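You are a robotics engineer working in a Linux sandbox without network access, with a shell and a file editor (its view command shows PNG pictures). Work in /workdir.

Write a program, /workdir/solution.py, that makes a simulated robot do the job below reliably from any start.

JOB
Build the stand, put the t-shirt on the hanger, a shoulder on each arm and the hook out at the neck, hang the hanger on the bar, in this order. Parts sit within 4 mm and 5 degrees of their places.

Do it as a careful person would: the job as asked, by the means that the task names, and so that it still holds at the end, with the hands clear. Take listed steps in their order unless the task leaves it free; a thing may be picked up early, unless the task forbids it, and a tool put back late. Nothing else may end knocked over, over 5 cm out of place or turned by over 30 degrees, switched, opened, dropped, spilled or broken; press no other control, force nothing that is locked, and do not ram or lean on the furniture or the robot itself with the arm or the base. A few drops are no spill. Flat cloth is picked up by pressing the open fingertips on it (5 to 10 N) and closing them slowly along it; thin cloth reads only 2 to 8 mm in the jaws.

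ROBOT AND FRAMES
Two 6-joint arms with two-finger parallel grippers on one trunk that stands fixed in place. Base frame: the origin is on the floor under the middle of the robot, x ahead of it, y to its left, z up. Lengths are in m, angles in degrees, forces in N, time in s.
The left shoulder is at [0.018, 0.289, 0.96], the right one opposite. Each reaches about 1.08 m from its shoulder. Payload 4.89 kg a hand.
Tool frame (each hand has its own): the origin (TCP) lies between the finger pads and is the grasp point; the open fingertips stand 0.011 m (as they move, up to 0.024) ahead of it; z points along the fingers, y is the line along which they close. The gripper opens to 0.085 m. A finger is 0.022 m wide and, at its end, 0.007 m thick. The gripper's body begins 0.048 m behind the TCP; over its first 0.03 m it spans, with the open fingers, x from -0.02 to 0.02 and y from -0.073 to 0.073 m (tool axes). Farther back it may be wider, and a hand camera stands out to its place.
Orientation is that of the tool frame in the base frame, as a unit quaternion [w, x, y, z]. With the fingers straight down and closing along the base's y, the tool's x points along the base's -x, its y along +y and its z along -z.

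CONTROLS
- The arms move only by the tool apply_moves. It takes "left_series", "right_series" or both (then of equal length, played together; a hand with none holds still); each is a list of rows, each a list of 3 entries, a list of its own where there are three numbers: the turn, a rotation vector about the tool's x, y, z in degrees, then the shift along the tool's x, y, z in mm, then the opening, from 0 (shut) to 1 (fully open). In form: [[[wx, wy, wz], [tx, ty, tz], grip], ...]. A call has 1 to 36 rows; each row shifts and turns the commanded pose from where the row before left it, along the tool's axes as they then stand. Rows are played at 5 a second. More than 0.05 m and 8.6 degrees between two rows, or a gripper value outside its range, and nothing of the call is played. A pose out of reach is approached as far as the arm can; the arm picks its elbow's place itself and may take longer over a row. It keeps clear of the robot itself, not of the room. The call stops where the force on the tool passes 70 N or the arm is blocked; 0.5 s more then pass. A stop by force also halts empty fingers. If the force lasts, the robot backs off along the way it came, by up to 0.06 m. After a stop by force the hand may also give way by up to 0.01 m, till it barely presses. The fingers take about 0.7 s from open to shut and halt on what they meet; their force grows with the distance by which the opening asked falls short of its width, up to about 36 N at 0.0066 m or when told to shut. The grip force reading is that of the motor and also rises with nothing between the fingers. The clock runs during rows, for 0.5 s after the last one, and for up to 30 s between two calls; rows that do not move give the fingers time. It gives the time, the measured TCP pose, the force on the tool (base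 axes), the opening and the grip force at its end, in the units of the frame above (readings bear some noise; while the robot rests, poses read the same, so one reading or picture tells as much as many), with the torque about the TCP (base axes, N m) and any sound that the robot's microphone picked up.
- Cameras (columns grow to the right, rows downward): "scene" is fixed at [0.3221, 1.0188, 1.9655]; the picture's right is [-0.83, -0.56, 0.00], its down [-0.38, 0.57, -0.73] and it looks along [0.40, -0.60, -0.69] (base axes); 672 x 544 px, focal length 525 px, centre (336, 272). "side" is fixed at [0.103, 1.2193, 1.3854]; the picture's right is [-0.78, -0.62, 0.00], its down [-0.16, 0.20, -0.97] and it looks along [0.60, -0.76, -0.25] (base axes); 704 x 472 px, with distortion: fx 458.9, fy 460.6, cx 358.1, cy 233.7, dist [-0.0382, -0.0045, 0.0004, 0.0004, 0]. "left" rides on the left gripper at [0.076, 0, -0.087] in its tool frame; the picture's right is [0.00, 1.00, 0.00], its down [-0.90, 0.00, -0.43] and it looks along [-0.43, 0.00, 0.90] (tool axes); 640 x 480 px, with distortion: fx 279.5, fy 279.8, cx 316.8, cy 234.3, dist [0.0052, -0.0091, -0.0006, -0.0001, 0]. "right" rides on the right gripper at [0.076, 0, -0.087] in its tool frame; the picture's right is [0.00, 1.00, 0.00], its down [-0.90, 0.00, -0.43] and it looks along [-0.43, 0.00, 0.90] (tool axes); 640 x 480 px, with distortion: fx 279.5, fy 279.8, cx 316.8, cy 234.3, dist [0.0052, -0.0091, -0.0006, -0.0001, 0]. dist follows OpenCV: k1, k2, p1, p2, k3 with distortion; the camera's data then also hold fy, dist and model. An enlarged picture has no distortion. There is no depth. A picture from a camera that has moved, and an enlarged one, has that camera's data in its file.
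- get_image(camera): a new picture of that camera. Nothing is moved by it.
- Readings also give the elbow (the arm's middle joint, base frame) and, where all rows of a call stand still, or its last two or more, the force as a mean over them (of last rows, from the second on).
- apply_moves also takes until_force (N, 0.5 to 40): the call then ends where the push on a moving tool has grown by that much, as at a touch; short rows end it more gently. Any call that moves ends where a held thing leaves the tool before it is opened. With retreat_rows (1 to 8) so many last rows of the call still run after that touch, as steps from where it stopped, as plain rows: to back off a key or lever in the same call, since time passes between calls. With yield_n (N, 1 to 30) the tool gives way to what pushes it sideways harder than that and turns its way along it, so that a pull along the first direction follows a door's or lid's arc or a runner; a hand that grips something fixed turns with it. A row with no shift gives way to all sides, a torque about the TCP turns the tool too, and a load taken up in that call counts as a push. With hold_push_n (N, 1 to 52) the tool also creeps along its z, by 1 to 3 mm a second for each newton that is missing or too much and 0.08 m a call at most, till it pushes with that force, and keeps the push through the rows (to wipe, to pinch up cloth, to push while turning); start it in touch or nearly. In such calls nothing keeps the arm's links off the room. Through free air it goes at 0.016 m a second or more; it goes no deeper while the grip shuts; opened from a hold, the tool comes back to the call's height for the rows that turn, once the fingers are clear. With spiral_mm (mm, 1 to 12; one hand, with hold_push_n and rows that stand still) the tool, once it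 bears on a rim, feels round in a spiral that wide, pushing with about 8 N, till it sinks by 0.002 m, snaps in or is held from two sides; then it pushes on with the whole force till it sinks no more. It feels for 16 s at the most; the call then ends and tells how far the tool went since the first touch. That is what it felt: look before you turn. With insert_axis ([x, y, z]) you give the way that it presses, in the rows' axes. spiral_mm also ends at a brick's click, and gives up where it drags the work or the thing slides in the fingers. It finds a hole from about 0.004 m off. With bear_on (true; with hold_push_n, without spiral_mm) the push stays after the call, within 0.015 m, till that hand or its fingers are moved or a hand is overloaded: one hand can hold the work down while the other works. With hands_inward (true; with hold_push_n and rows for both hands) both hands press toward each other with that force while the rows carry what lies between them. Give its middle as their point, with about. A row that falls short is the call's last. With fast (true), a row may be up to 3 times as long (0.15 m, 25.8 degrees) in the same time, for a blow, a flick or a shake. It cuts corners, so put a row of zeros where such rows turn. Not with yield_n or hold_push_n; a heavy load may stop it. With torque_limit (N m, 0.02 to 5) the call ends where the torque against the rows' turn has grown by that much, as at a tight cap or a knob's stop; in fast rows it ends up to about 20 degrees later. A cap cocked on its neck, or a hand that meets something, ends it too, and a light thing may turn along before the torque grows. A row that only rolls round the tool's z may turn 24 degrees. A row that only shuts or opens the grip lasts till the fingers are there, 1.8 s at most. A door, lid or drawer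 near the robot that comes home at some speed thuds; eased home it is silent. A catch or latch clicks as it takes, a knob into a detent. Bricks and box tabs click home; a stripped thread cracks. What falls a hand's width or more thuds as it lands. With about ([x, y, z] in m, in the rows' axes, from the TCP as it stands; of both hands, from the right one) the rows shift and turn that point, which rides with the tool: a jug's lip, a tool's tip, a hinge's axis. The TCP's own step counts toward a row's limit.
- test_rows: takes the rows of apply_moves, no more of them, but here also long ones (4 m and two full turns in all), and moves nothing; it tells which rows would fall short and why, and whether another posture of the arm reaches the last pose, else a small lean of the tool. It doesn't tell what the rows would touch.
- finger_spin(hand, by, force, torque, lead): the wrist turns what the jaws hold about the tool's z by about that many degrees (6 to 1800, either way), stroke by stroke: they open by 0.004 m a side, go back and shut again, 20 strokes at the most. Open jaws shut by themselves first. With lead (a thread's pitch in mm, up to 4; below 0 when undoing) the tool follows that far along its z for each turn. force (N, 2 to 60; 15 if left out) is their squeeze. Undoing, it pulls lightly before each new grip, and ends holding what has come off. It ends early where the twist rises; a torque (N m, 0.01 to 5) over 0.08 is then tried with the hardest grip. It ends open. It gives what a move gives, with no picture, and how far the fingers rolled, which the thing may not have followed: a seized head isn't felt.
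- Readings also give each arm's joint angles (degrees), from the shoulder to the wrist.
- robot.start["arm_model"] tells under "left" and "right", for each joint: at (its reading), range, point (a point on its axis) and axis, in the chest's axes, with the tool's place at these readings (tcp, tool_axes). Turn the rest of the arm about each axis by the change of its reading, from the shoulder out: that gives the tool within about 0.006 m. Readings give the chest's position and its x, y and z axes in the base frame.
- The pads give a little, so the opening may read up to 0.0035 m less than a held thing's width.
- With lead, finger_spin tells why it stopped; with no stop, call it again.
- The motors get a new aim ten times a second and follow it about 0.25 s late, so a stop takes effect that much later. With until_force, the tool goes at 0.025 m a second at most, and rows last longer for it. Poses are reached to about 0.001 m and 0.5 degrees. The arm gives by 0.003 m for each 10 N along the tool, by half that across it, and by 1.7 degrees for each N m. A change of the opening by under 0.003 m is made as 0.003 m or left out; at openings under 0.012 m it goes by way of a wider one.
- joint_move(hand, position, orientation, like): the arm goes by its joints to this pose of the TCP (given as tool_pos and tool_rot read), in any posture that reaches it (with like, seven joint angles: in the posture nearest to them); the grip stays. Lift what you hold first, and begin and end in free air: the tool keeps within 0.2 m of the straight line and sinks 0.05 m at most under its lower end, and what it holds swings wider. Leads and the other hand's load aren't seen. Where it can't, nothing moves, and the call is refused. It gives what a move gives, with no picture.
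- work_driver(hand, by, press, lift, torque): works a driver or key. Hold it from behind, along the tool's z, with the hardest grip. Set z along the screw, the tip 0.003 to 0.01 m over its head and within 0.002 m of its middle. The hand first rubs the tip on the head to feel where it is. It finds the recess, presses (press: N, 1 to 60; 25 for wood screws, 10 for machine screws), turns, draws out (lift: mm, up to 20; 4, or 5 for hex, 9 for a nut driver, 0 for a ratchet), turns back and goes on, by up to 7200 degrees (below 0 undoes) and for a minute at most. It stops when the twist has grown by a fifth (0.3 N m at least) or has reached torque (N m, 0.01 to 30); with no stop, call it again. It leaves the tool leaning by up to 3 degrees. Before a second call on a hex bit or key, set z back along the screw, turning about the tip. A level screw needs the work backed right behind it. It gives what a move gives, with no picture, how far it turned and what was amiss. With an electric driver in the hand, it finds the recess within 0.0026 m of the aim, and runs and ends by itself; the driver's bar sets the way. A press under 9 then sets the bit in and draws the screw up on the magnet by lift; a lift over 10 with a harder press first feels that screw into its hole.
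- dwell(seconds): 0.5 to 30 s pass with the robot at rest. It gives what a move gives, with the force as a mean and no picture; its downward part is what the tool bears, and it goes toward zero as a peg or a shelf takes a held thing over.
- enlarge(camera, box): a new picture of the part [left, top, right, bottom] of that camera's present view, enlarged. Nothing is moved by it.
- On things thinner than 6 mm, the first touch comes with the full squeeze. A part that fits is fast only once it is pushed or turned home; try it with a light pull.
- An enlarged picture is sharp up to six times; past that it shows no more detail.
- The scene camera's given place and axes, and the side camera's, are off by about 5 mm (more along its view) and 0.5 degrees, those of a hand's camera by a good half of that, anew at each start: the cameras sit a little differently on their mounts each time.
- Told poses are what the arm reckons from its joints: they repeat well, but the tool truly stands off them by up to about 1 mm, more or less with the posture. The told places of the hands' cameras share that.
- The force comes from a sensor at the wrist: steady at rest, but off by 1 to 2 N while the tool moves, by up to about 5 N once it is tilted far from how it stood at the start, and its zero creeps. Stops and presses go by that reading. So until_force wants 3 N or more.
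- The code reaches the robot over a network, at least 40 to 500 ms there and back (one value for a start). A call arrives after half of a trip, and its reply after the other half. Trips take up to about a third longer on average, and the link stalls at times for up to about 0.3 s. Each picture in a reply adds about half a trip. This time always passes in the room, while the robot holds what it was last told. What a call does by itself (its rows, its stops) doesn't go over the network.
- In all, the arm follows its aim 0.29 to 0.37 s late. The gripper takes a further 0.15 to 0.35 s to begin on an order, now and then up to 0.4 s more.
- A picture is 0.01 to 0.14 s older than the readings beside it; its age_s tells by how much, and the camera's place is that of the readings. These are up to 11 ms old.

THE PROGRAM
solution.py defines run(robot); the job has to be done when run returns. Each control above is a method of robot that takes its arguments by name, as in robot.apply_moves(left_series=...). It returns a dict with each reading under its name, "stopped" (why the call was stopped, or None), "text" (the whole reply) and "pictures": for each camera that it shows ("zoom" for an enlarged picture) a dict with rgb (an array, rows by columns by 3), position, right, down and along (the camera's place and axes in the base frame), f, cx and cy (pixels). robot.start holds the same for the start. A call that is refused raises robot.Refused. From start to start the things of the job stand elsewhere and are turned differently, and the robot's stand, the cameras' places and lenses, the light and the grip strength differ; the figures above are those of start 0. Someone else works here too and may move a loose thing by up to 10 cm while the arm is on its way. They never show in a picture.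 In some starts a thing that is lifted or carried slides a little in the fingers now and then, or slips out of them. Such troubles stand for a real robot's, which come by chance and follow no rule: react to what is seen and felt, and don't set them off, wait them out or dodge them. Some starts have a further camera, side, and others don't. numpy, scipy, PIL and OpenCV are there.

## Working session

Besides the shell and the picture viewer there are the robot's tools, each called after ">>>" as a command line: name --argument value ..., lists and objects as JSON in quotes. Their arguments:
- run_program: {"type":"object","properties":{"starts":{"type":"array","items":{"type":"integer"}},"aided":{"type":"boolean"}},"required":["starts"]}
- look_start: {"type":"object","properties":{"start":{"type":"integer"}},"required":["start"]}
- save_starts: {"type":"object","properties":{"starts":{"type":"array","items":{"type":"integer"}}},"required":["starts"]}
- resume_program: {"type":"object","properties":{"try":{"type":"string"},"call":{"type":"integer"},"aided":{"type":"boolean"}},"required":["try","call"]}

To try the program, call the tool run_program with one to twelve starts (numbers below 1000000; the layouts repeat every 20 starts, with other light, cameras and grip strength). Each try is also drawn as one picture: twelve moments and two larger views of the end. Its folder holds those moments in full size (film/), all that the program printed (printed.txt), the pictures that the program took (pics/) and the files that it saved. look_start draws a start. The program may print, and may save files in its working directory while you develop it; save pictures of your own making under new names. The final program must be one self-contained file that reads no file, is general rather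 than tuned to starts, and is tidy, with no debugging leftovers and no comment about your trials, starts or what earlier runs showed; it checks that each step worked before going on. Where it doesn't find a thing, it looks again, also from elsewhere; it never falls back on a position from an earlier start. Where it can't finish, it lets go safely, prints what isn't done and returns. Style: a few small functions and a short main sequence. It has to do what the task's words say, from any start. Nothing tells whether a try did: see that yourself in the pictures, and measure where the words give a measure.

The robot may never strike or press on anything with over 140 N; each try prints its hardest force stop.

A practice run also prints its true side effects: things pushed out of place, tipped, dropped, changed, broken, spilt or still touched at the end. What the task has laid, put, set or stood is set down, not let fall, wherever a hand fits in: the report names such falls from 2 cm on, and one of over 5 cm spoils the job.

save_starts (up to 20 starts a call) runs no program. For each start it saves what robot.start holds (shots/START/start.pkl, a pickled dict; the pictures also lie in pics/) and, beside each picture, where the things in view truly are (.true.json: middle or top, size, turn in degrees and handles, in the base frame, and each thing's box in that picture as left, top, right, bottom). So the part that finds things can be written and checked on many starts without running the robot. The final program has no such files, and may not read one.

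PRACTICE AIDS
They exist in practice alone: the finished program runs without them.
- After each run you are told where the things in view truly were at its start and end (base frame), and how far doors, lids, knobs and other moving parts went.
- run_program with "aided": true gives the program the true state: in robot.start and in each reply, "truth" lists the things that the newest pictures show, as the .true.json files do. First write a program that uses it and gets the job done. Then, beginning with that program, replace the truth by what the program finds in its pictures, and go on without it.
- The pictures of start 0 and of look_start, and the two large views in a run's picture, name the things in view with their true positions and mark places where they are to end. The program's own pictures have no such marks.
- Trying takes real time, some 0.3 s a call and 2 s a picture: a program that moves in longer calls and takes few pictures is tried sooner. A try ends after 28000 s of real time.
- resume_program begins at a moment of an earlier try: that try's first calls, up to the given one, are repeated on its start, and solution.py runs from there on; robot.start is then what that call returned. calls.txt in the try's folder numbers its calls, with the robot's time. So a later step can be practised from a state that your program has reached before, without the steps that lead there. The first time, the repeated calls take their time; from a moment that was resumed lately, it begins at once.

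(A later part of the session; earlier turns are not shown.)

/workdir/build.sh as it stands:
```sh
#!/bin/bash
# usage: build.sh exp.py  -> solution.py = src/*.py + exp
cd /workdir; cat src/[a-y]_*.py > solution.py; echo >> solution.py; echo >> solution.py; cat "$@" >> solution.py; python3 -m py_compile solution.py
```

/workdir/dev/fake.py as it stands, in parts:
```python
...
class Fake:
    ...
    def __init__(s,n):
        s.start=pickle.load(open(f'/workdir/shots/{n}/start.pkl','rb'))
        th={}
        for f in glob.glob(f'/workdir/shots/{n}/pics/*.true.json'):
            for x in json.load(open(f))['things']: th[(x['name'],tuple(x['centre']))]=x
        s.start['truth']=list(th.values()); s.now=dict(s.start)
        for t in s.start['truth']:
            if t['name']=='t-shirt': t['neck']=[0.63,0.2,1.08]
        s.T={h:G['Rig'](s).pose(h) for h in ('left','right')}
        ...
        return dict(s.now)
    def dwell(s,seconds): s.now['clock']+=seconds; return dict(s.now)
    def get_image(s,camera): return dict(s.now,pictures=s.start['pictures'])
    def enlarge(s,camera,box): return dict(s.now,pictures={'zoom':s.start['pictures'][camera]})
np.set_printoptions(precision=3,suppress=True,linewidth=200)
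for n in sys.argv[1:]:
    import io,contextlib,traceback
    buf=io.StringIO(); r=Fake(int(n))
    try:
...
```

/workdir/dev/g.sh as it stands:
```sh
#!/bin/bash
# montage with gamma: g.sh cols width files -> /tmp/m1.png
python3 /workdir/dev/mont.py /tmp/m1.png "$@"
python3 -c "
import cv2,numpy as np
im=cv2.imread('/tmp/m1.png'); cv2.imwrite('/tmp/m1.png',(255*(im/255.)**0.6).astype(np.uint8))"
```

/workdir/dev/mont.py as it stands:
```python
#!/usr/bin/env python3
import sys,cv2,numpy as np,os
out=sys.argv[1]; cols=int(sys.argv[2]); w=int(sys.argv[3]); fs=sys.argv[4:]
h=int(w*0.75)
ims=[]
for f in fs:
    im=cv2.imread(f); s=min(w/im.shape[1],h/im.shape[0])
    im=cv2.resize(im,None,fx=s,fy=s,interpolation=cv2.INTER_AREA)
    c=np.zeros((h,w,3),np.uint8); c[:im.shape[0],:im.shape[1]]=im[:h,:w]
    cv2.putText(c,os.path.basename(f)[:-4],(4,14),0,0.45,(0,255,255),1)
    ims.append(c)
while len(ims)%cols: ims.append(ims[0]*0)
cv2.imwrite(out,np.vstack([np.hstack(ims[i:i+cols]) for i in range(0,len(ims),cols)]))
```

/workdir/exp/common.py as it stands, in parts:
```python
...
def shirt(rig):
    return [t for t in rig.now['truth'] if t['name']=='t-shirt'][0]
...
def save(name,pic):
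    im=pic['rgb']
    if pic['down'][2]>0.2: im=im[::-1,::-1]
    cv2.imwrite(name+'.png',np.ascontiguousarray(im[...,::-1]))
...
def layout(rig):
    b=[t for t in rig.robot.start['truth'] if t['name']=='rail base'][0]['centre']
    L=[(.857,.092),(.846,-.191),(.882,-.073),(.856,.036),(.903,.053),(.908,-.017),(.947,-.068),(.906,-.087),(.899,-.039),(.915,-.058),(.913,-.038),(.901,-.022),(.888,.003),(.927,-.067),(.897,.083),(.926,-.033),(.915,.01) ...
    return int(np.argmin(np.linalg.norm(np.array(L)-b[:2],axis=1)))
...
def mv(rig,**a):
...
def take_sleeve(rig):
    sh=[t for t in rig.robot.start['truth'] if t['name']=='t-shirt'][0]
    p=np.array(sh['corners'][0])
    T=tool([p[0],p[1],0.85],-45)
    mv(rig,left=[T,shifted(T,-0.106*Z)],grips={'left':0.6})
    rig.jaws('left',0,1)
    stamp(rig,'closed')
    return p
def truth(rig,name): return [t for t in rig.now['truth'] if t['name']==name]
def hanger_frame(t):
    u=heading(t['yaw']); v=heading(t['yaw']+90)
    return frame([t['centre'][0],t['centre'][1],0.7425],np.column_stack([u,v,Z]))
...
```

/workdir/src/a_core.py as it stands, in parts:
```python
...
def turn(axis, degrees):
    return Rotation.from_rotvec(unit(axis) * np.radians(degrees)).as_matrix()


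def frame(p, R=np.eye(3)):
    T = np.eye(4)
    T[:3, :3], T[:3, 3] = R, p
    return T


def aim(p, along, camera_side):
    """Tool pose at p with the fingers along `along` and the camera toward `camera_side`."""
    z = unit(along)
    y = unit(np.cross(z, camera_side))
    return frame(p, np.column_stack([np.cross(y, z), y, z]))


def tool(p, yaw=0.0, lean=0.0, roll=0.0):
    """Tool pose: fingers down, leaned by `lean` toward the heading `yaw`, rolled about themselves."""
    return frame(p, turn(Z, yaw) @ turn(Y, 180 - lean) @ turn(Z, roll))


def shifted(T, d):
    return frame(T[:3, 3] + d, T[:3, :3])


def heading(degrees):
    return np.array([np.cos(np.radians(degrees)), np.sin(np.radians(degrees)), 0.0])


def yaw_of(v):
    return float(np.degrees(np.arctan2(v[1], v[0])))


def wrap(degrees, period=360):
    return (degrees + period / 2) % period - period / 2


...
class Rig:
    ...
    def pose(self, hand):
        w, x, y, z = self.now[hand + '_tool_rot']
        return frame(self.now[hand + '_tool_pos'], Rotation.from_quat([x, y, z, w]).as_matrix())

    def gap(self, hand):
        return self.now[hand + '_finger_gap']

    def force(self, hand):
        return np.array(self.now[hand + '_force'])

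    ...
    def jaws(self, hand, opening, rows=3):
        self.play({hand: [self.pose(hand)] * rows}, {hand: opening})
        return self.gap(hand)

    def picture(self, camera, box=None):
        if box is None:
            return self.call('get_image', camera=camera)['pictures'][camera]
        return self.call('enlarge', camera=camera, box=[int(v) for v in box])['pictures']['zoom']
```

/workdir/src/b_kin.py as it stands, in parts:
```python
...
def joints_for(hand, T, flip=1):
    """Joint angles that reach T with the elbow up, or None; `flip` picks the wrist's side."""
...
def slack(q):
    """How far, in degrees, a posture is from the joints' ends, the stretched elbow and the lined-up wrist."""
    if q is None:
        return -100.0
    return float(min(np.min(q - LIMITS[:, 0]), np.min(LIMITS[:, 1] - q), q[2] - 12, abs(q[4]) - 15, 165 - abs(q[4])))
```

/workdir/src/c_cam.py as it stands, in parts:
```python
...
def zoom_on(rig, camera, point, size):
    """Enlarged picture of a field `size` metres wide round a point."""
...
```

View /tmp/m1.png

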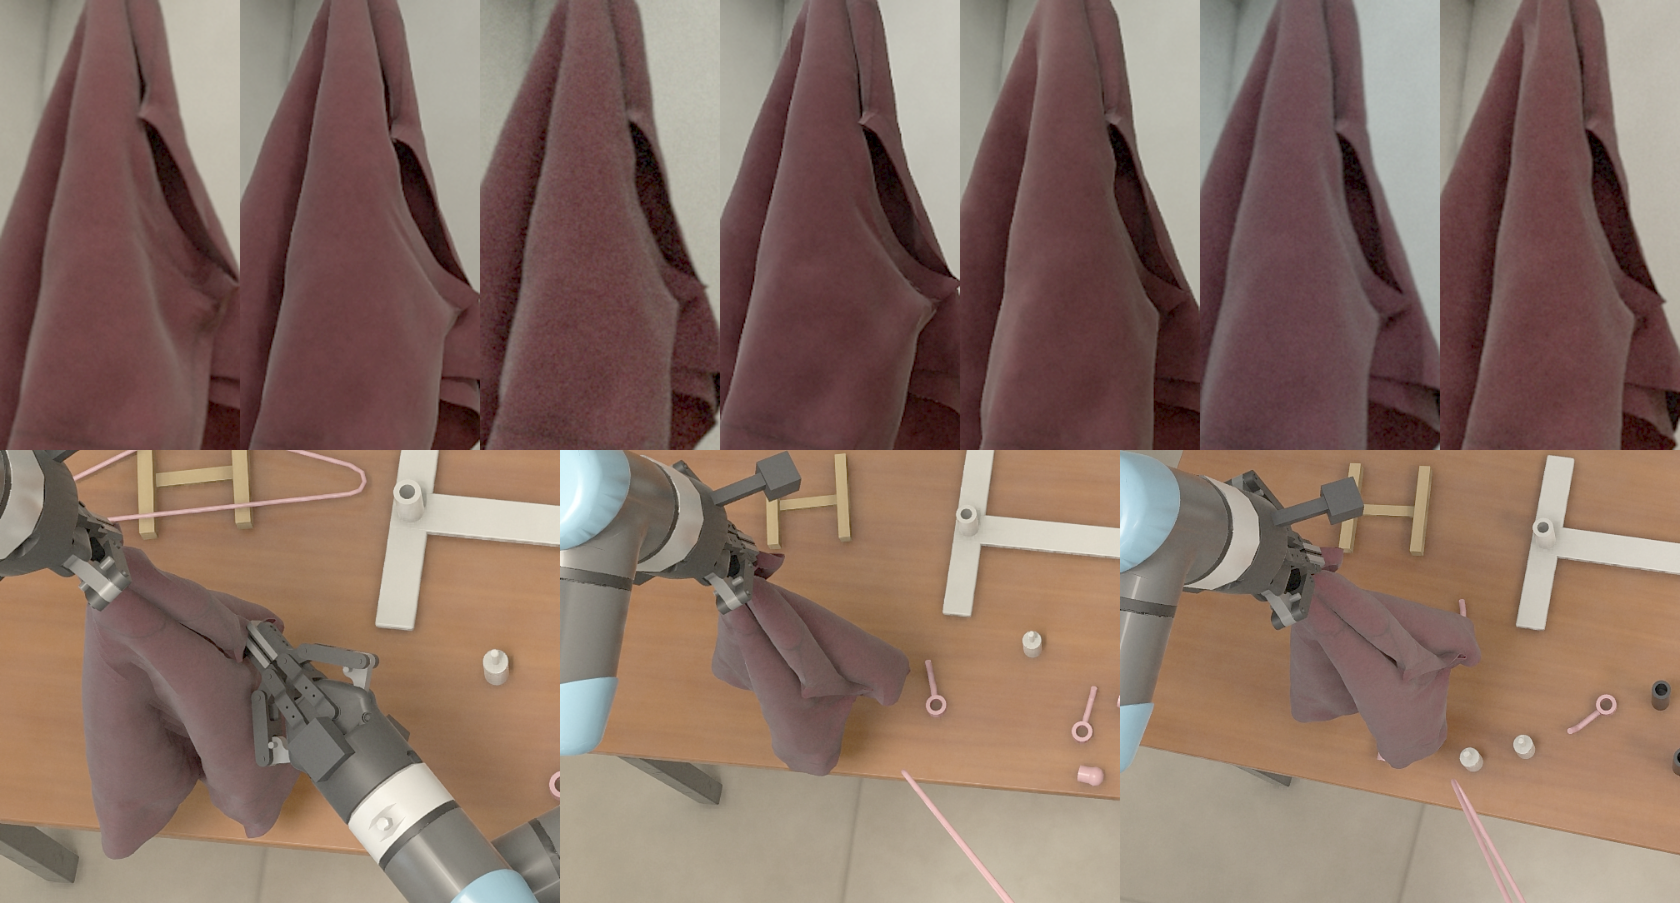

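```bash
cd /workdir; cat > exp/sh8.py <<'E'
def stem_grasp(H):
    for lean in range(0,70,2):
        z=np.array([0,np.sin(np.radians(lean)),-np.cos(np.radians(lean))])
        G=aim(np.array([0,0.025,0])-0.006*z,z,-Y)
        if min(slack(joints_for('left',shifted(H@G,dz*Z))) for dz in (0,0.05))>3: return G
def hang_pose(point,uv,phi,e=Y):
    """hanger frame: -u tip toward e at phi=0, down at 90; point uv at `point`"""
    a=np.radians(phi); u=-e*np.cos(a)+Z*np.sin(a); v=Z*np.cos(a)+e*np.sin(a)
    return frame(np.array(point)-uv[0]*u-uv[1]*v,np.column_stack([u,v,np.cross(u,v)]))
def run(robot):
    rig=Rig(robot)
    n=layout(rig)
    #        az   fwd  left   up   roll pitch open slide
    az,gf,gl,gu,r,pitch,op,slide={16:(-90,0.028,-0.014,-0.030,-15,0,0.3,0.012),18:(-90,0.03,-0.012,-0.025,-15,25,0.3,0.015),
      14:(-105,0.032,-0.016,-0.035,-20,0,0.3,0.02),
      15:(-135,0.03,-0.018,0.02,0,0,0.55,0),11:(-110,0.03,-0.012,0.015,0,0,0.45,0),13:(-160,0.025,-0.012,0.015,0,0,0.7,0)}[n]
    log=open('log.txt','w')
    def note(m):
        s=shirt(rig); log.write(f"t={rig.now['clock']} {m} gaps {rig.gap('left')} {rig.gap('right')} F {rig.force('left')} {rig.force('right')} TL {rig.now['left_torque']} neck {s['neck']}\n"); log.flush()
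    H0=hanger_frame(truth(rig,'hanger')[0])
    C=np.array([0.63,0.24,1.40]); f=45; F=heading(f); L=heading(f+90); roll=-130-(az+110)
    def hand(p,r=0,pitch=0):
        d=F*np.cos(np.radians(pitch))+Z*np.sin(np.radians(pitch))
        return frame(p,turn(d,r)@aim(p,d,-Z)[:3,:3])
    N=np.array([0.6,0.19,1.13])
    mv(rig,left=tool([0.6,0.45,1.05],-45),right=hand(N-0.15*F))
    p=take_sleeve(rig)
    mv(rig,left=[tool([p[0],p[1],1.0],-45),tool(C+[0,0.12,0],-20,15,roll/2),tool(C,-20,15,roll)],rest=6)
    rig.picture('right'); note('a')
    roll-=wrap(az-yaw_of(np.array(shirt(rig)['neck'])-C-[0.002,0.008,0]))
    mv(rig,left=tool(C,-20,15,roll),swing=4,rest=5)
    save('a',rig.picture('right')); note(f'a roll {roll}')
    N=np.array(shirt(rig)['neck']); a=yaw_of(N-C-[0.002,0.008,0])
    ear=N+0.032*heading(a-90)+0.058*Z
    G=ear+gf*F+gl*L+gu*Z
    d=hand(G,r,pitch)[:3,2]
    mv(rig,right=hand(G-0.065*d,r,pitch),grips={'right':op})
    save('b',rig.picture('right'))
    mv(rig,right=[hand(G,r,pitch),hand(G+slide*Z+0.3*slide*L,r,pitch)],step=0.015)
    save('c',rig.picture('right'))
    rig.jaws('right',0,1)
    save('d',rig.picture('right')); note('grasp')
    if rig.gap('right')<0.0007: return
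    P=np.array([0.62,-0.03,1.36])
    mv(rig,left=tool([0.70,0.22,1.30],-20,15,roll/2),right=tool([0.62,0.06,1.30],45,45))
    rig.jaws('left',0.4,1)
    G=stem_grasp(H0); T=H0@G
    TR=aim(P,Y-Z,Y)
    mv(rig,left=[tool([0.7,0.4,1.3],0,10),shifted(T,[-0.12,0,0.2]),shifted(T,0.05*Z)],right=[tool(P,45,0,60),tool(P,45,0,135),TR],grips={'left':0.35})
    mv(rig,left=T,step=0.025)
    rig.jaws('left',0,1); save('e',rig.picture('right')); note('hanger')
    N=np.array(shirt(rig)['neck']); tip=(-0.184,-0.080)
    mv(rig,left=[shifted(T,0.04*Z),tool([0.75,0.42,1.05],0,45),hang_pose(N+0.14*Y+0.05*Z,tip,120)@G])
    def snap(name,side=True):
        save(name,rig.picture('right')); save(name+'s',zoom_on(rig,'scene',P+[0,0.08,-0.15],0.6))
        if side: save(name+'t',zoom_on(rig,'side',P+[0,0.08,-0.15],0.6))
        save(name+'l',rig.picture('left')); note(name)
    snap('f')
    N=np.array(shirt(rig)['neck']); log.write(f"{truth(rig,'hanger')} {rig.pose('left')@np.linalg.inv(G)}\n")
    mv(rig,left=hang_pose(N+0.035*Y+0.03*Z,tip,120)@G,step=0.03); snap('g',False)
    mv(rig,left=[hang_pose(N-0.005*Y-0.015*Z,tip,120)@G,hang_pose(N-0.02*Y-0.07*Z,tip,115)@G],step=0.015); snap('h',False)
    E=TR[:3,3]+0.02*TR[:3,2]
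    for k,(u,v,phi) in enumerate([(0.06,-0.115,108),(0.12,-0.112,100),(0.15,-0.11,90),(0.175,-0.107,80),(0.198,-0.088,72),(0.198,-0.06,62),(0.15,-0.025,50)]):
        mv(rig,left=hang_pose(E,(u,v),phi)@G,step=0.02,swing=5,rest=2); snap(f'i{k}',k%2==0)
        if rig.gap('right')<0.0007 or np.linalg.norm(rig.force('right'))>50: return
        if k==2 and np.linalg.norm(rig.force('right'))<3: return
    E2=np.array([0.62,-0.03,1.33])
    mv(rig,left=hang_pose(E2,(0.10,-0.01),0)@G,right=shifted(TR,E2-E))
    rig.jaws('right',0.4,1)
    mv(rig,right=shifted(TR,[0,-0.12,0.06]),rest=3); snap('z')
E
./build.sh exp/common.py exp/sh8.py; sed -i "s/t\['neck'\]=\[0.63,0.2,1.08\]/t['neck']=[0.63,0.19,1.08]/" dev/fake.py; cat > /tmp/p.py <<'E'
import re
s=open('/workdir/dev/fake.py').read()
s=s.replace("    def dwell","        \n    def dwell") 
s=s.replace("    def get_image(s,camera): return","    def get_image(s,camera):\n        if s.now['right_tool_pos'][2]>1.33 and s.now['clock']>10:\n            for t in s.start['truth']:\n                if t['name']=='t-shirt': t['neck']=[0.62,0.015,1.28]\n        s.now['right_force']=[0,4,0]\n        return")
open('/workdir/dev/fake.py','w').write(s)
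E
python3 /tmp/p.py; python3 dev/fake.py 16 18 14 15 11 13
```

```text
16 [21:32:14 t=6.3] closed gaps 0.002 0.085 F [0. 0. 0.] [0. 0. 0.]

run:394 > mv:292 Failed('right no reach [25.186 39.912  3.556 52.83  90.733 28.746] [ 0.62 -0.03  1.36]')
18 [21:32:14 t=6.3] closed gaps 0.002 0.085 F [0. 0. 0.] [0. 0. 0.]

run:394 > mv:292 Failed('right no reach [25.186 39.912  3.556 52.83  90.733 28.746] [ 0.62 -0.03  1.36]')
14 [21:32:14 t=6.5] closed gaps 0.002 0.085 F [0. 0. 0.] [0. 0. 0.]

run:394 > mv:292 Failed('right no reach [25.186 39.912  3.556 52.83  90.733 28.746] [ 0.62 -0.03  1.36]')
15 [21:32:14 t=6.3] closed gaps 0.002 0.085 F [0. 0. 0.] [0. 0. 0.]

run:394 > mv:292 Failed('right no reach [25.186 39.912  3.556 52.83  90.733 28.746] [ 0.62 -0.03  1.36]')
11 [21:32:14 t=6.3] closed gaps 0.002 0.085 F [0. 0. 0.] [0. 0. 0.]

run:394 > mv:292 Failed('right no reach [25.186 39.912  3.556 52.83  90.733 28.746] [ 0.62 -0.03  1.36]')
13 [21:32:14 t=6.3] closed gaps 0.002 0.085 F [0. 0. 0.] [0. 0. 0.]

run:394 > mv:292 Failed('right no reach [25.186 39.912  3.556 52.83  90.733 28.746] [ 0.62 -0.03  1.36]')
```

```bash
cd /workdir; sed -i 's/P=np.array(\[0.62,-0.03,1.36\])/P=np.array([0.6,-0.04,1.33])/; s/right=\[tool(P,45,0,60),tool(P,45,0,135),TR\]/right=[tool(P,45,20,60),tool(P,70,30,130),TR]/; s/E2=np.array(\[0.62,-0.03,1.33\])/E2=np.array([0.6,-0.04,1.31])/' exp/sh8.py; sed -i "s/\[2\]>1.33 and/[2]>1.31 and/; s/\[0.62,0.015,1.28\]/[0.6,0.005,1.25]/" dev/fake.py; ./build.sh exp/common.py exp/sh8.py;  python3 dev/fake.py 16 18 14 15 11 13
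```

```text
16 ok 56.6
18 ok 56.8
14 ok 57.4
15 ok 57.2
11 ok 56.2
13 ok 58.2
```

>>> run_program --starts '[16,18,14,15,11,13]' --aided true

```text
start 16: the program crashed; ended at 57 s after 29 calls; force stops 0; side effects: cr hanger is still touched; cr top is still touched; picture: runs/012_start16/film.png
truly, at the start (base frame, m): rail base middle [0.915, 0.01, 0.751], turned -88.0 degrees; steel tube middle [0.781, -0.299, 0.746], turned -99.0 degrees; steel tube middle [0.768, -0.382, 0.746], turned -99.0 degrees; tube joiner middle [0.606, -0.146, 0.758], turned -57.0 degrees; side hook middle [0.582, 0.128, 0.731], turned -69.0 degrees; post head middle [0.633, 0.003, 0.756], turned -35.0 degrees; steel tube middle [0.774, -0.34, 0.746], turned -99.0 degrees; steel tube middle [0.761, -0.423, 0.746], turned -99.0 degrees; tube joiner middle [0.713, -0.148, 0.758], turned -42.0 degrees; side hook middle [0.704, 0.043, 0.731], turned 68.0 degrees; post head middle [0.673, -0.062, 0.756], turned -80.0 degrees; top bar middle [0.755, -0.465, 0.746], turned -9.0 degrees; end knob middle [0.742, 0.278, 0.732], turned 118.0 degrees; end knob middle [0.713, 0.193, 0.732], turned -64.0 degrees; t-shirt middle [0.679, 0.44, 0.755], its own corners (two of the hem, then the upper outer ends) [[0.646, 0.423, 0.734], [0.612, 0.452, 0.721], [0.657, 0.395, 0.721], [0.592, 0.507, 0.721]], the middle of its top edge [0.721, 0.455, 0.722], 15% lying open; hanger middle [0.967, 0.482, 0.742], turned -101.0 degrees
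truly, at the end (base frame, m): rail base middle [0.915, 0.01, 0.751], turned -88.0 degrees; steel tube middle [0.781, -0.299, 0.746], turned -99.0 degrees; steel tube middle [0.768, -0.382, 0.746], turned -99.0 degrees; tube joiner middle [0.606, -0.146, 0.758], turned -57.0 degrees; side hook middle [0.585, 0.129, 0.731], turned -60.0 degrees; post head middle [0.633, 0.003, 0.756], turned -35.0 degrees; steel tube middle [0.774, -0.34, 0.746], turned -99.0 degrees; steel tube middle [0.761, -0.423, 0.746], turned -99.0 degrees; tube joiner middle [0.713, -0.148, 0.758], turned -42.0 degrees; side hook middle [0.704, 0.043, 0.731], turned 68.0 degrees; post head middle [0.673, -0.062, 0.756], turned -80.0 degrees; top bar middle [0.755, -0.465, 0.746], turned -9.0 degrees; end knob middle [0.742, 0.278, 0.732], turned 118.0 degrees; end knob middle [0.713, 0.193, 0.732], turned -64.0 degrees; t-shirt middle [0.604, -0.038, 1.015], its own corners (two of the hem, then the upper outer ends) [[0.546, -0.033, 0.76], [0.609, -0.023, 0.737], [0.676, 0.011, 0.996], [0.601, -0.11, 1.05]], the middle of its top edge [0.607, -0.029, 1.295], 8% lying open; hanger middle [0.597, 0.147, 1.388], turned 94.0 degrees
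[21:38:31 t=8.6] closed gaps 0.0019 0.0853 F [0.  0.2 2. ] [ 0.4 -0.1 -0.8]
Traceback (most recent call last):
  File "solution.py", line 406, in run
    mv(rig,left=[hang_pose(N-0.005*Y-0.015*Z,tip,120)@G,hang_pose(N-0.02*Y-0.07*Z,tip,115)@G],step=0.015); snap('h',False)
    ~~^^^^^^^^^^^^^^^^^^^^^^^^^^^^^^^^^^^^^^^^^^^^^^^^^^^^^^^^^^^^^^^^^^^^^^^^^^^^^^^^^^^^^^^^^^^^^^^^^^^
  File "solution.py", line 300, in mv
    if e>0.01: raise Failed(f'{h} short by {e} '+rig.now['text'][:300])
               ^^^^^^^^^^^^^^^^^^^^^^^^^^^^^^^^^^^^^^^^^^^^^^^^^^^^^^^^
<run_path>.Failed: left short by 0.024173260891514396 clock: 56.8
left_tool_pos: [0.5905, 0.1661, 1.3718]
left_tool_rot: [-0.404, 0.634, -0.332, 0.569]
left_force: [1.2, 59.2, 25.5]
left_torque: [-0.91, 0.37, 0.43]
left_finger_gap: 0.0089
left_grip_force: 34.3
left_joint angles: [25.4, 0.7, 0.0, 105.1, 194.1, 123.2, 118.0]
left_elbow: [0.0621, 0.411, 1

start 18: the program ran to its end; ended at 63 s after 46 calls; force stops 0; side effects: cr hanger is still touched; cr top is still touched; picture: runs/012_start18/film.png
truly, at the start (base frame, m): rail base middle [0.916, -0.052, 0.751], turned -87.0 degrees; steel tube middle [0.789, -0.367, 0.746], turned -96.0 degrees; steel tube middle [0.78, -0.45, 0.746], turned -96.0 degrees; tube joiner middle [0.712, -0.055, 0.758], turned -129.0 degrees; side hook middle [0.759, 0.232, 0.731], turned 14.0 degrees; post head middle [0.613, 0.11, 0.756], turned -83.0 degrees; steel tube middle [0.785, -0.409, 0.746], turned -96.0 degrees; steel tube middle [0.776, -0.492, 0.746], turned -96.0 degrees; tube joiner middle [0.631, -0.099, 0.758], turned 137.0 degrees; side hook middle [0.673, 0.032, 0.731], turned 139.0 degrees; post head middle [0.584, 0.174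, 0.756], turned -172.0 degrees; top bar middle [0.771, -0.534, 0.746], turned -6.0 degrees; end knob middle [0.577, 0.289, 0.732], turned -178.0 degrees; end knob middle [0.637, -0.158, 0.732], turned -29.0 degrees; t-shirt middle [0.679, 0.39, 0.755], its own corners (two of the hem, then the upper outer ends) [[0.646, 0.373, 0.734], [0.612, 0.402, 0.721], [0.657, 0.345, 0.721], [0.592, 0.457, 0.721]], the middle of its top edge [0.721, 0.405, 0.722], 15% lying open; hanger middle [0.956, 0.388, 0.742], turned -81.0 degrees
truly, at the end (base frame, m): rail base middle [0.916, -0.052, 0.751], turned -87.0 degrees; steel tube middle [0.789, -0.367, 0.746], turned -96.0 degrees; steel tube middle [0.78, -0.45, 0.746], turned -96.0 degrees; tube joiner middle [0.712, -0.055, 0.758], turned -129.0 degrees; side hook middle [0.759, 0.232, 0.731], turned 14.0 degrees; post head middle [0.578, 0.081, 0.732], turned -47.0 degrees; steel tube middle [0.785, -0.409, 0.746], turned -96.0 degrees; steel tube middle [0.776, -0.492, 0.746], turned -96.0 degrees; tube joiner middle [0.631, -0.099, 0.758], turned 137.0 degrees; side hook middle [0.673, 0.032, 0.731], turned 139.0 degrees; post head middle [0.584, 0.174, 0.756], turned -172.0 degrees; top bar middle [0.771, -0.534, 0.746], turned -6.0 degrees; end knob middle [0.577, 0.289, 0.732], turned -178.0 degrees; end knob middle [0.637, -0.158, 0.732], turned -29.0 degrees; t-shirt middle [0.603, -0.033, 1.05], its own corners (two of the hem, then the upper outer ends) [[0.579, -0.095, 0.802], [0.599, -0.04, 0.765], [0.63, 0.052, 1.025], [0.565, -0.073, 1.079]], the middle of its top edge [0.591, -0.015, 1.323], 7% lying open; hanger middle [0.599, 0.084, 1.167], turned 51.0 degrees
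[21:38:19 t=7.8] closed gaps 0.0021 0.0852 F [ 0.3 -0.2  0.3] [-1.4  3.4  0.6]

start 14: the program crashed; ended at 47 s after 29 calls; force stops 0; side effects: cr hanger is still touched; cr top is still touched; picture: runs/012_start14/film.png
truly, at the start (base frame, m): rail base middle [0.897, 0.083, 0.751], turned -93.0 degrees; steel tube middle [0.862, -0.228, 0.746], turned -97.0 degrees; steel tube middle [0.852, -0.311, 0.746], turned -97.0 degrees; tube joiner middle [0.713, -0.129, 0.758], turned -115.0 degrees; side hook middle [0.645, 0.336, 0.731], turned 156.0 degrees; post head middle [0.65, -0.045, 0.756], turned 82.0 degrees; steel tube middle [0.857, -0.27, 0.746], turned -97.0 degrees; steel tube middle [0.847, -0.353, 0.746], turned -97.0 degrees; tube joiner middle [0.672, 0.272, 0.758], turned 73.0 degrees; side hook middle [0.648, 0.171, 0.731], turned -119.0 degrees; post head middle [0.631, 0.1, 0.756], turned -7.0 degrees; top bar middle [0.842, -0.395, 0.746], turned -7.0 degrees; end knob middle [0.673, 0.008, 0.732], turned 117.0 degrees; end knob middle [0.57, 0.166, 0.732], turned -84.0 degrees; t-shirt middle [0.679, 0.54, 0.755], its own corners (two of the hem, then the upper outer ends) [[0.646, 0.523, 0.734], [0.612, 0.552, 0.721], [0.657, 0.495, 0.721], [0.592, 0.607, 0.721]], the middle of its top edge [0.721, 0.555, 0.722], 15% lying open; hanger middle [0.969, 0.581, 0.742], turned -83.0 degrees
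truly, at the end (base frame, m): rail base middle [0.897, 0.083, 0.751], turned -93.0 degrees; steel tube middle [0.862, -0.228, 0.746], turned -97.0 degrees; steel tube middle [0.852, -0.311, 0.746], turned -97.0 degrees; tube joiner middle [0.713, -0.129, 0.758], turned -115.0 degrees; side hook middle [0.645, 0.336, 0.731], turned 156.0 degrees; post head middle [0.65, -0.045, 0.756], turned 82.0 degrees; steel tube middle [0.857, -0.27, 0.746], turned -97.0 degrees; steel tube middle [0.847, -0.353, 0.746], turned -97.0 degrees; tube joiner middle [0.672, 0.272, 0.758], turned 73.0 degrees; side hook middle [0.648, 0.171, 0.731], turned -119.0 degrees; post head middle [0.614, 0.071, 0.733], turned -28.0 degrees; top bar middle [0.842, -0.395, 0.746], turned -7.0 degrees; end knob middle [0.673, 0.008, 0.732], turned 117.0 degrees; end knob middle [0.556, 0.162, 0.732], turned -164.0 degrees; t-shirt middle [0.603, -0.038, 1.025], its own corners (two of the hem, then the upper outer ends) [[0.618, -0.058, 0.768], [0.631, -0.006, 0.749], [0.595, 0.029, 1.009], [0.589, -0.099, 1.057]], the middle of its top edge [0.598, -0.031, 1.311], 9% lying open; hanger middle [0.591, 0.139, 1.402], turned 91.0 degrees
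[21:38:16 t=7.5] closed gaps 0.002 0.0851 F [-0.2 -0.5  2.7] [-1.   2.5 -4.5]
Traceback (most recent call last):
  File "solution.py", line 406, in run
    mv(rig,left=[hang_pose(N-0.005*Y-0.015*Z,tip,120)@G,hang_pose(N-0.02*Y-0.07*Z,tip,115)@G],step=0.015); snap('h',False)
    ~~^^^^^^^^^^^^^^^^^^^^^^^^^^^^^^^^^^^^^^^^^^^^^^^^^^^^^^^^^^^^^^^^^^^^^^^^^^^^^^^^^^^^^^^^^^^^^^^^^^^
  File "solution.py", line 300, in mv
    if e>0.01: raise Failed(f'{h} short by {e} '+rig.now['text'][:300])
               ^^^^^^^^^^^^^^^^^^^^^^^^^^^^^^^^^^^^^^^^^^^^^^^^^^^^^^^^
<run_path>.Failed: left short by 0.022273503728786503 clock: 47.4
left_tool_pos: [0.5842, 0.1578, 1.3868]
left_tool_rot: [-0.406, 0.644, -0.329, 0.559]
left_force: [-3.1, 60.7, 29.9]
left_torque: [-1.0, 0.64, -0.72]
left_finger_gap: 0.0084
left_grip_force: 32.8
left_joint angles: [27.5, 0.5, 0.0, 102.4, 189.6, 126.4, 118.8]
left_elbow: [0.0598, 0.4119,

start 15: the program ran to its end; ended at 54 s after 46 calls; force stops 0; side effects: cr hanger is still touched; cr top is still touched; picture: runs/012_start15/film.png
truly, at the start (base frame, m): rail base middle [0.926, -0.033, 0.751], turned -89.0 degrees; steel tube middle [0.833, -0.377, 0.746], turned -109.0 degrees; steel tube middle [0.806, -0.457, 0.746], turned -109.0 degrees; tube joiner middle [0.626, -0.34, 0.758], turned 73.0 degrees; side hook middle [0.746, 0.07, 0.731], turned 81.0 degrees; post head middle [0.623, -0.11, 0.756], turned -22.0 degrees; steel tube middle [0.819, -0.417, 0.746], turned -109.0 degrees; steel tube middle [0.792, -0.496, 0.746], turned -109.0 degrees; tube joiner middle [0.597, 0.053, 0.758], turned -141.0 degrees; side hook middle [0.656, -0.019, 0.731], turned 55.0 degrees; post head middle [0.644,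 0.219, 0.756], turned 25.0 degrees; top bar middle [0.778, -0.536, 0.746], turned -19.0 degrees; end knob middle [0.734, -0.114, 0.732], turned -14.0 degrees; end knob middle [0.585, 0.153, 0.732], turned -40.0 degrees; t-shirt middle [0.679, 0.39, 0.755], its own corners (two of the hem, then the upper outer ends) [[0.646, 0.373, 0.734], [0.612, 0.402, 0.721], [0.657, 0.345, 0.721], [0.592, 0.457, 0.721]], the middle of its top edge [0.721, 0.405, 0.722], 15% lying open; hanger middle [0.936, 0.423, 0.742], turned -82.0 degrees
truly, at the end (base frame, m): rail base middle [0.926, -0.033, 0.751], turned -89.0 degrees; steel tube middle [0.833, -0.377, 0.746], turned -109.0 degrees; steel tube middle [0.806, -0.457, 0.746], turned -109.0 degrees; tube joiner middle [0.626, -0.34, 0.758], turned 73.0 degrees; side hook middle [0.746, 0.07, 0.731], turned 81.0 degrees; post head middle [0.623, -0.11, 0.756], turned -22.0 degrees; steel tube middle [0.819, -0.417, 0.746], turned -109.0 degrees; steel tube middle [0.792, -0.496, 0.746], turned -109.0 degrees; tube joiner middle [0.597, 0.053, 0.758], turned -141.0 degrees; side hook middle [0.656, -0.019, 0.731], turned 55.0 degrees; post head middle [0.644, 0.219, 0.756], turned 25.0 degrees; top bar middle [0.778, -0.536, 0.746], turned -19.0 degrees; end knob middle [0.734, -0.114, 0.732], turned -14.0 degrees; end knob middle [0.585, 0.153, 0.732], turned -40.0 degrees; t-shirt middle [0.629, -0.013, 1.088], its own corners (two of the hem, then the upper outer ends) [[0.672, -0.004, 0.864], [0.657, 0.013, 0.839], [0.696, -0.001, 1.039], [0.597, -0.086, 1.109]], the middle of its top edge [0.623, 0.021, 1.299], 9% lying open; hanger middle [0.599, 0.084, 1.167], turned 89.0 degrees
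[21:38:12 t=7.2] closed gaps 0.0021 0.0852 F [0.3 0.  1.2] [1.7 1.6 2.5]

start 11: the program ran to its end; ended at 63 s after 46 calls; force stops 0; side effects: cr hanger is still touched; cr top is still touched; picture: runs/012_start11/film.png
truly, at the start (base frame, m): rail base middle [0.901, -0.022, 0.751], turned -84.0 degrees; steel tube middle [0.722, -0.319, 0.746], turned -95.0 degrees; steel tube middle [0.714, -0.403, 0.746], turned -95.0 degrees; tube joiner middle [0.579, -0.046, 0.758], turned 108.0 degrees; side hook middle [0.661, 0.289, 0.731], turned -171.0 degrees; post head middle [0.693, 0.211, 0.756], turned 38.0 degrees; steel tube middle [0.718, -0.361, 0.746], turned -95.0 degrees; steel tube middle [0.71, -0.445, 0.746], turned -95.0 degrees; tube joiner middle [0.602, -0.229, 0.758], turned 92.0 degrees; side hook middle [0.688, 0.061, 0.731], turned 152.0 degrees; post head middle [0.602, 0.065, 0.756], turned 39.0 degrees; top bar middle [0.706, -0.486, 0.746], turned -5.0 degrees; end knob middle [0.708, -0.043, 0.732], turned -41.0 degrees; end knob middle [0.599, -0.147, 0.732], turned -152.0 degrees; t-shirt middle [0.679, 0.44, 0.755], its own corners (two of the hem, then the upper outer ends) [[0.646, 0.423, 0.734], [0.612, 0.452, 0.721], [0.657, 0.395, 0.721], [0.592, 0.507, 0.721]], the middle of its top edge [0.721, 0.455, 0.722], 15% lying open; hanger middle [0.92, 0.479, 0.742], turned -98.0 degrees
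truly, at the end (base frame, m): rail base middle [0.901, -0.022, 0.751], turned -84.0 degrees; steel tube middle [0.722, -0.319, 0.746], turned -95.0 degrees; steel tube middle [0.714, -0.403, 0.746], turned -95.0 degrees; tube joiner middle [0.579, -0.046, 0.758], turned 108.0 degrees; side hook middle [0.661, 0.289, 0.731], turned -171.0 degrees; post head middle [0.693, 0.211, 0.756], turned 38.0 degrees; steel tube middle [0.718, -0.361, 0.746], turned -95.0 degrees; steel tube middle [0.71, -0.445, 0.746], turned -95.0 degrees; tube joiner middle [0.602, -0.229, 0.758], turned 92.0 degrees; side hook middle [0.688, 0.061, 0.731], turned 152.0 degrees; post head middle [0.602, 0.065, 0.756], turned 39.0 degrees; top bar middle [0.706, -0.486, 0.746], turned -5.0 degrees; end knob middle [0.708, -0.043, 0.732], turned -41.0 degrees; end knob middle [0.599, -0.147, 0.732], turned -152.0 degrees; t-shirt middle [0.628, -0.017, 1.07], its own corners (two of the hem, then the upper outer ends) [[0.593, -0.047, 0.82], [0.623, -0.046, 0.783], [0.607, 0.049, 1.009], [0.589, -0.114, 1.114]], the middle of its top edge [0.589, -0.017, 1.296], 8% lying open; hanger middle [0.6, 0.084, 1.165], turned 85.0 degrees
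[21:38:13 t=7.3] closed gaps 0.0024 0.0851 F [-0.6  1.   4.2] [-3.3 -0.7 -0.3]

start 13: the program ran to its end; ended at 52 s after 46 calls; force stops 0; side effects: cr hanger is still touched; cr top is still touched; picture: runs/012_start13/film.png
truly, at the start (base frame, m): rail base middle [0.927, -0.067, 0.751], turned -91.0 degrees; steel tube middle [0.936, -0.385, 0.746], turned -106.0 degrees; steel tube middle [0.913, -0.466, 0.746], turned -106.0 degrees; tube joiner middle [0.685, -0.362, 0.758], turned -106.0 degrees; side hook middle [0.693, 0.154, 0.731], turned 17.0 degrees; post head middle [0.763, 0.026, 0.756], turned 8.0 degrees; steel tube middle [0.925, -0.425, 0.746], turned -106.0 degrees; steel tube middle [0.902, -0.506, 0.746], turned -106.0 degrees; tube joiner middle [0.672, -0.178, 0.758], turned -143.0 degrees; side hook middle [0.675, -0.056, 0.731], turned -11.0 degrees; post head middle [0.659, -0.288, 0.756], turned 102.0 degrees; top bar middle [0.89, -0.546, 0.746], turned -16.0 degrees; end knob middle [0.594, -0.068, 0.732], turned 83.0 degrees; end knob middle [0.696, -0.113, 0.732], turned 77.0 degrees; t-shirt middle [0.729, 0.39, 0.755], its own corners (two of the hem, then the upper outer ends) [[0.696, 0.373, 0.734], [0.662, 0.402, 0.721], [0.707, 0.345, 0.721], [0.642, 0.457, 0.721]], the middle of its top edge [0.771, 0.405, 0.722], 15% lying open; hanger middle [0.999, 0.378, 0.742], turned -78.0 degrees
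truly, at the end (base frame, m): rail base middle [0.927, -0.067, 0.751], turned -91.0 degrees; steel tube middle [0.936, -0.385, 0.746], turned -106.0 degrees; steel tube middle [0.913, -0.466, 0.746], turned -106.0 degrees; tube joiner middle [0.685, -0.362, 0.758], turned -106.0 degrees; side hook middle [0.693, 0.154, 0.731], turned 17.0 degrees; post head middle [0.763, 0.026, 0.756], turned 8.0 degrees; steel tube middle [0.925, -0.425, 0.746], turned -106.0 degrees; steel tube middle [0.902, -0.506, 0.746], turned -106.0 degrees; tube joiner middle [0.672, -0.178, 0.758], turned -143.0 degrees; side hook middle [0.675, -0.056, 0.731], turned -11.0 degrees; post head middle [0.659, -0.288, 0.756], turned 102.0 degrees; top bar middle [0.89, -0.546, 0.746], turned -16.0 degrees; end knob middle [0.594, -0.068, 0.732], turned 83.0 degrees; end knob middle [0.696, -0.113, 0.732], turned 77.0 degrees; t-shirt middle [0.578, 0.005, 1.089], its own corners (two of the hem, then the upper outer ends) [[0.574, 0.03, 0.864], [0.572, 0.033, 0.846], [0.602, 0.018, 1.026], [0.589, -0.104, 1.099]], the middle of its top edge [0.606, -0.002, 1.302], 9% lying open; hanger middle [0.602, 0.084, 1.168], turned 89.0 degrees
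[21:38:32 t=8.0] closed gaps 0.002 0.0853 F [-0.8 -0.2  1. ] [-2.1  0.1  0.1]
```

```bash
cd /workdir/runs; for s in 18 15 11 13; do echo $s; grep -E " (grasp|h|i[0-9]) " 012_start$s/log.txt | sed 's/TL.*//'; done;  ../dev/g.sh 6 320 $(for s in 16 18 14 15 11 13; do echo 012_start$s/{c,d,f,g,fs,ft}.png; done)
```

```text
18
t=25.3 grasp gaps 0.0021 0.0021 F [ 0.3 -0.1 -1.2] [-2.2  4.3  2. ] 
t=51.4 h gaps 0.006 0.0021 F [ 0.2 -1.8 -1.5] [-0.2 -0.5  0.3] 
t=55.4 i0 gaps 0.006 0.0021 F [ 0.6 -1.6 -1.8] [-0.1 -0.9  0.2] 
t=58.5 i1 gaps 0.006 0.0021 F [ 0.5 -1.3 -1.3] [-0.4 -0.3  0.4] 
t=61.2 i2 gaps 0.006 0.0021 F [ 0.8 -2.7 -1.8] [-0.5 -0.2  0.2] 
15
t=25.2 grasp gaps 0.0021 0.0045 F [-0.4 -0.1 -0.8] [1.2 0.2 2.2] 
t=46.4 h gaps 0.0063 0.0045 F [-0.8 -1.   0.6] [ 1.2 -0.9 -0.2] 
t=49.5 i0 gaps 0.0063 0.0045 F [-1.6  0.  -0.6] [ 1.6 -1.5  0.1] 
t=51.7 i1 gaps 0.0063 0.0045 F [-1.2 -0.7  0.4] [ 1.5 -1.2 -0.2] 
t=53.8 i2 gaps 0.006 0.0045 F [-1.1 -0.4 -0.2] [ 1.7 -1.7  0.2] 
11
t=25.2 grasp gaps 0.0021 0.0024 F [ 0.4  1.1 -1.7] [-3.7 -0.8  0.1] 
t=50.8 h gaps 0.0059 0.0024 F [ 0.   0.2 -2.5] [ 0.2  0.1 -0.4] 
t=54.9 i0 gaps 0.0059 0.0024 F [-0.4  0.1 -2.8] [ 0.4 -0.1 -0.3] 
t=58.4 i1 gaps 0.0059 0.0024 F [-0.3  0.4 -3.7] [ 0.3 -0.2 -0.2] 
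t=61.3 i2 gaps 0.0059 0.0024 F [-0.5  0.  -2.9] [ 0.4  0.3 -0.5] 
13
t=22.2 grasp gaps 0.002 0.0027 F [-0.4 -1.6 -0.6] [-1.7 -0.5 -0.1] 
t=44.9 h gaps 0.0064 0.0027 F [-1.2 -5.3  1.4] [-1.5  0.6 -1.1] 
t=48.0 i0 gaps 0.0064 0.0027 F [-0.7 -5.   1.4] [-1.3  0.6 -1.5] 
t=50.0 i1 gaps 0.0064 0.0027 F [-1.4 -5.   1.3] [-1.6  0.8 -1.1] 
t=51.8 i2 gaps 0.0064 0.0027 F [-1.1 -6.2  1.3] [-1.6  0.9 -1.5] 
```

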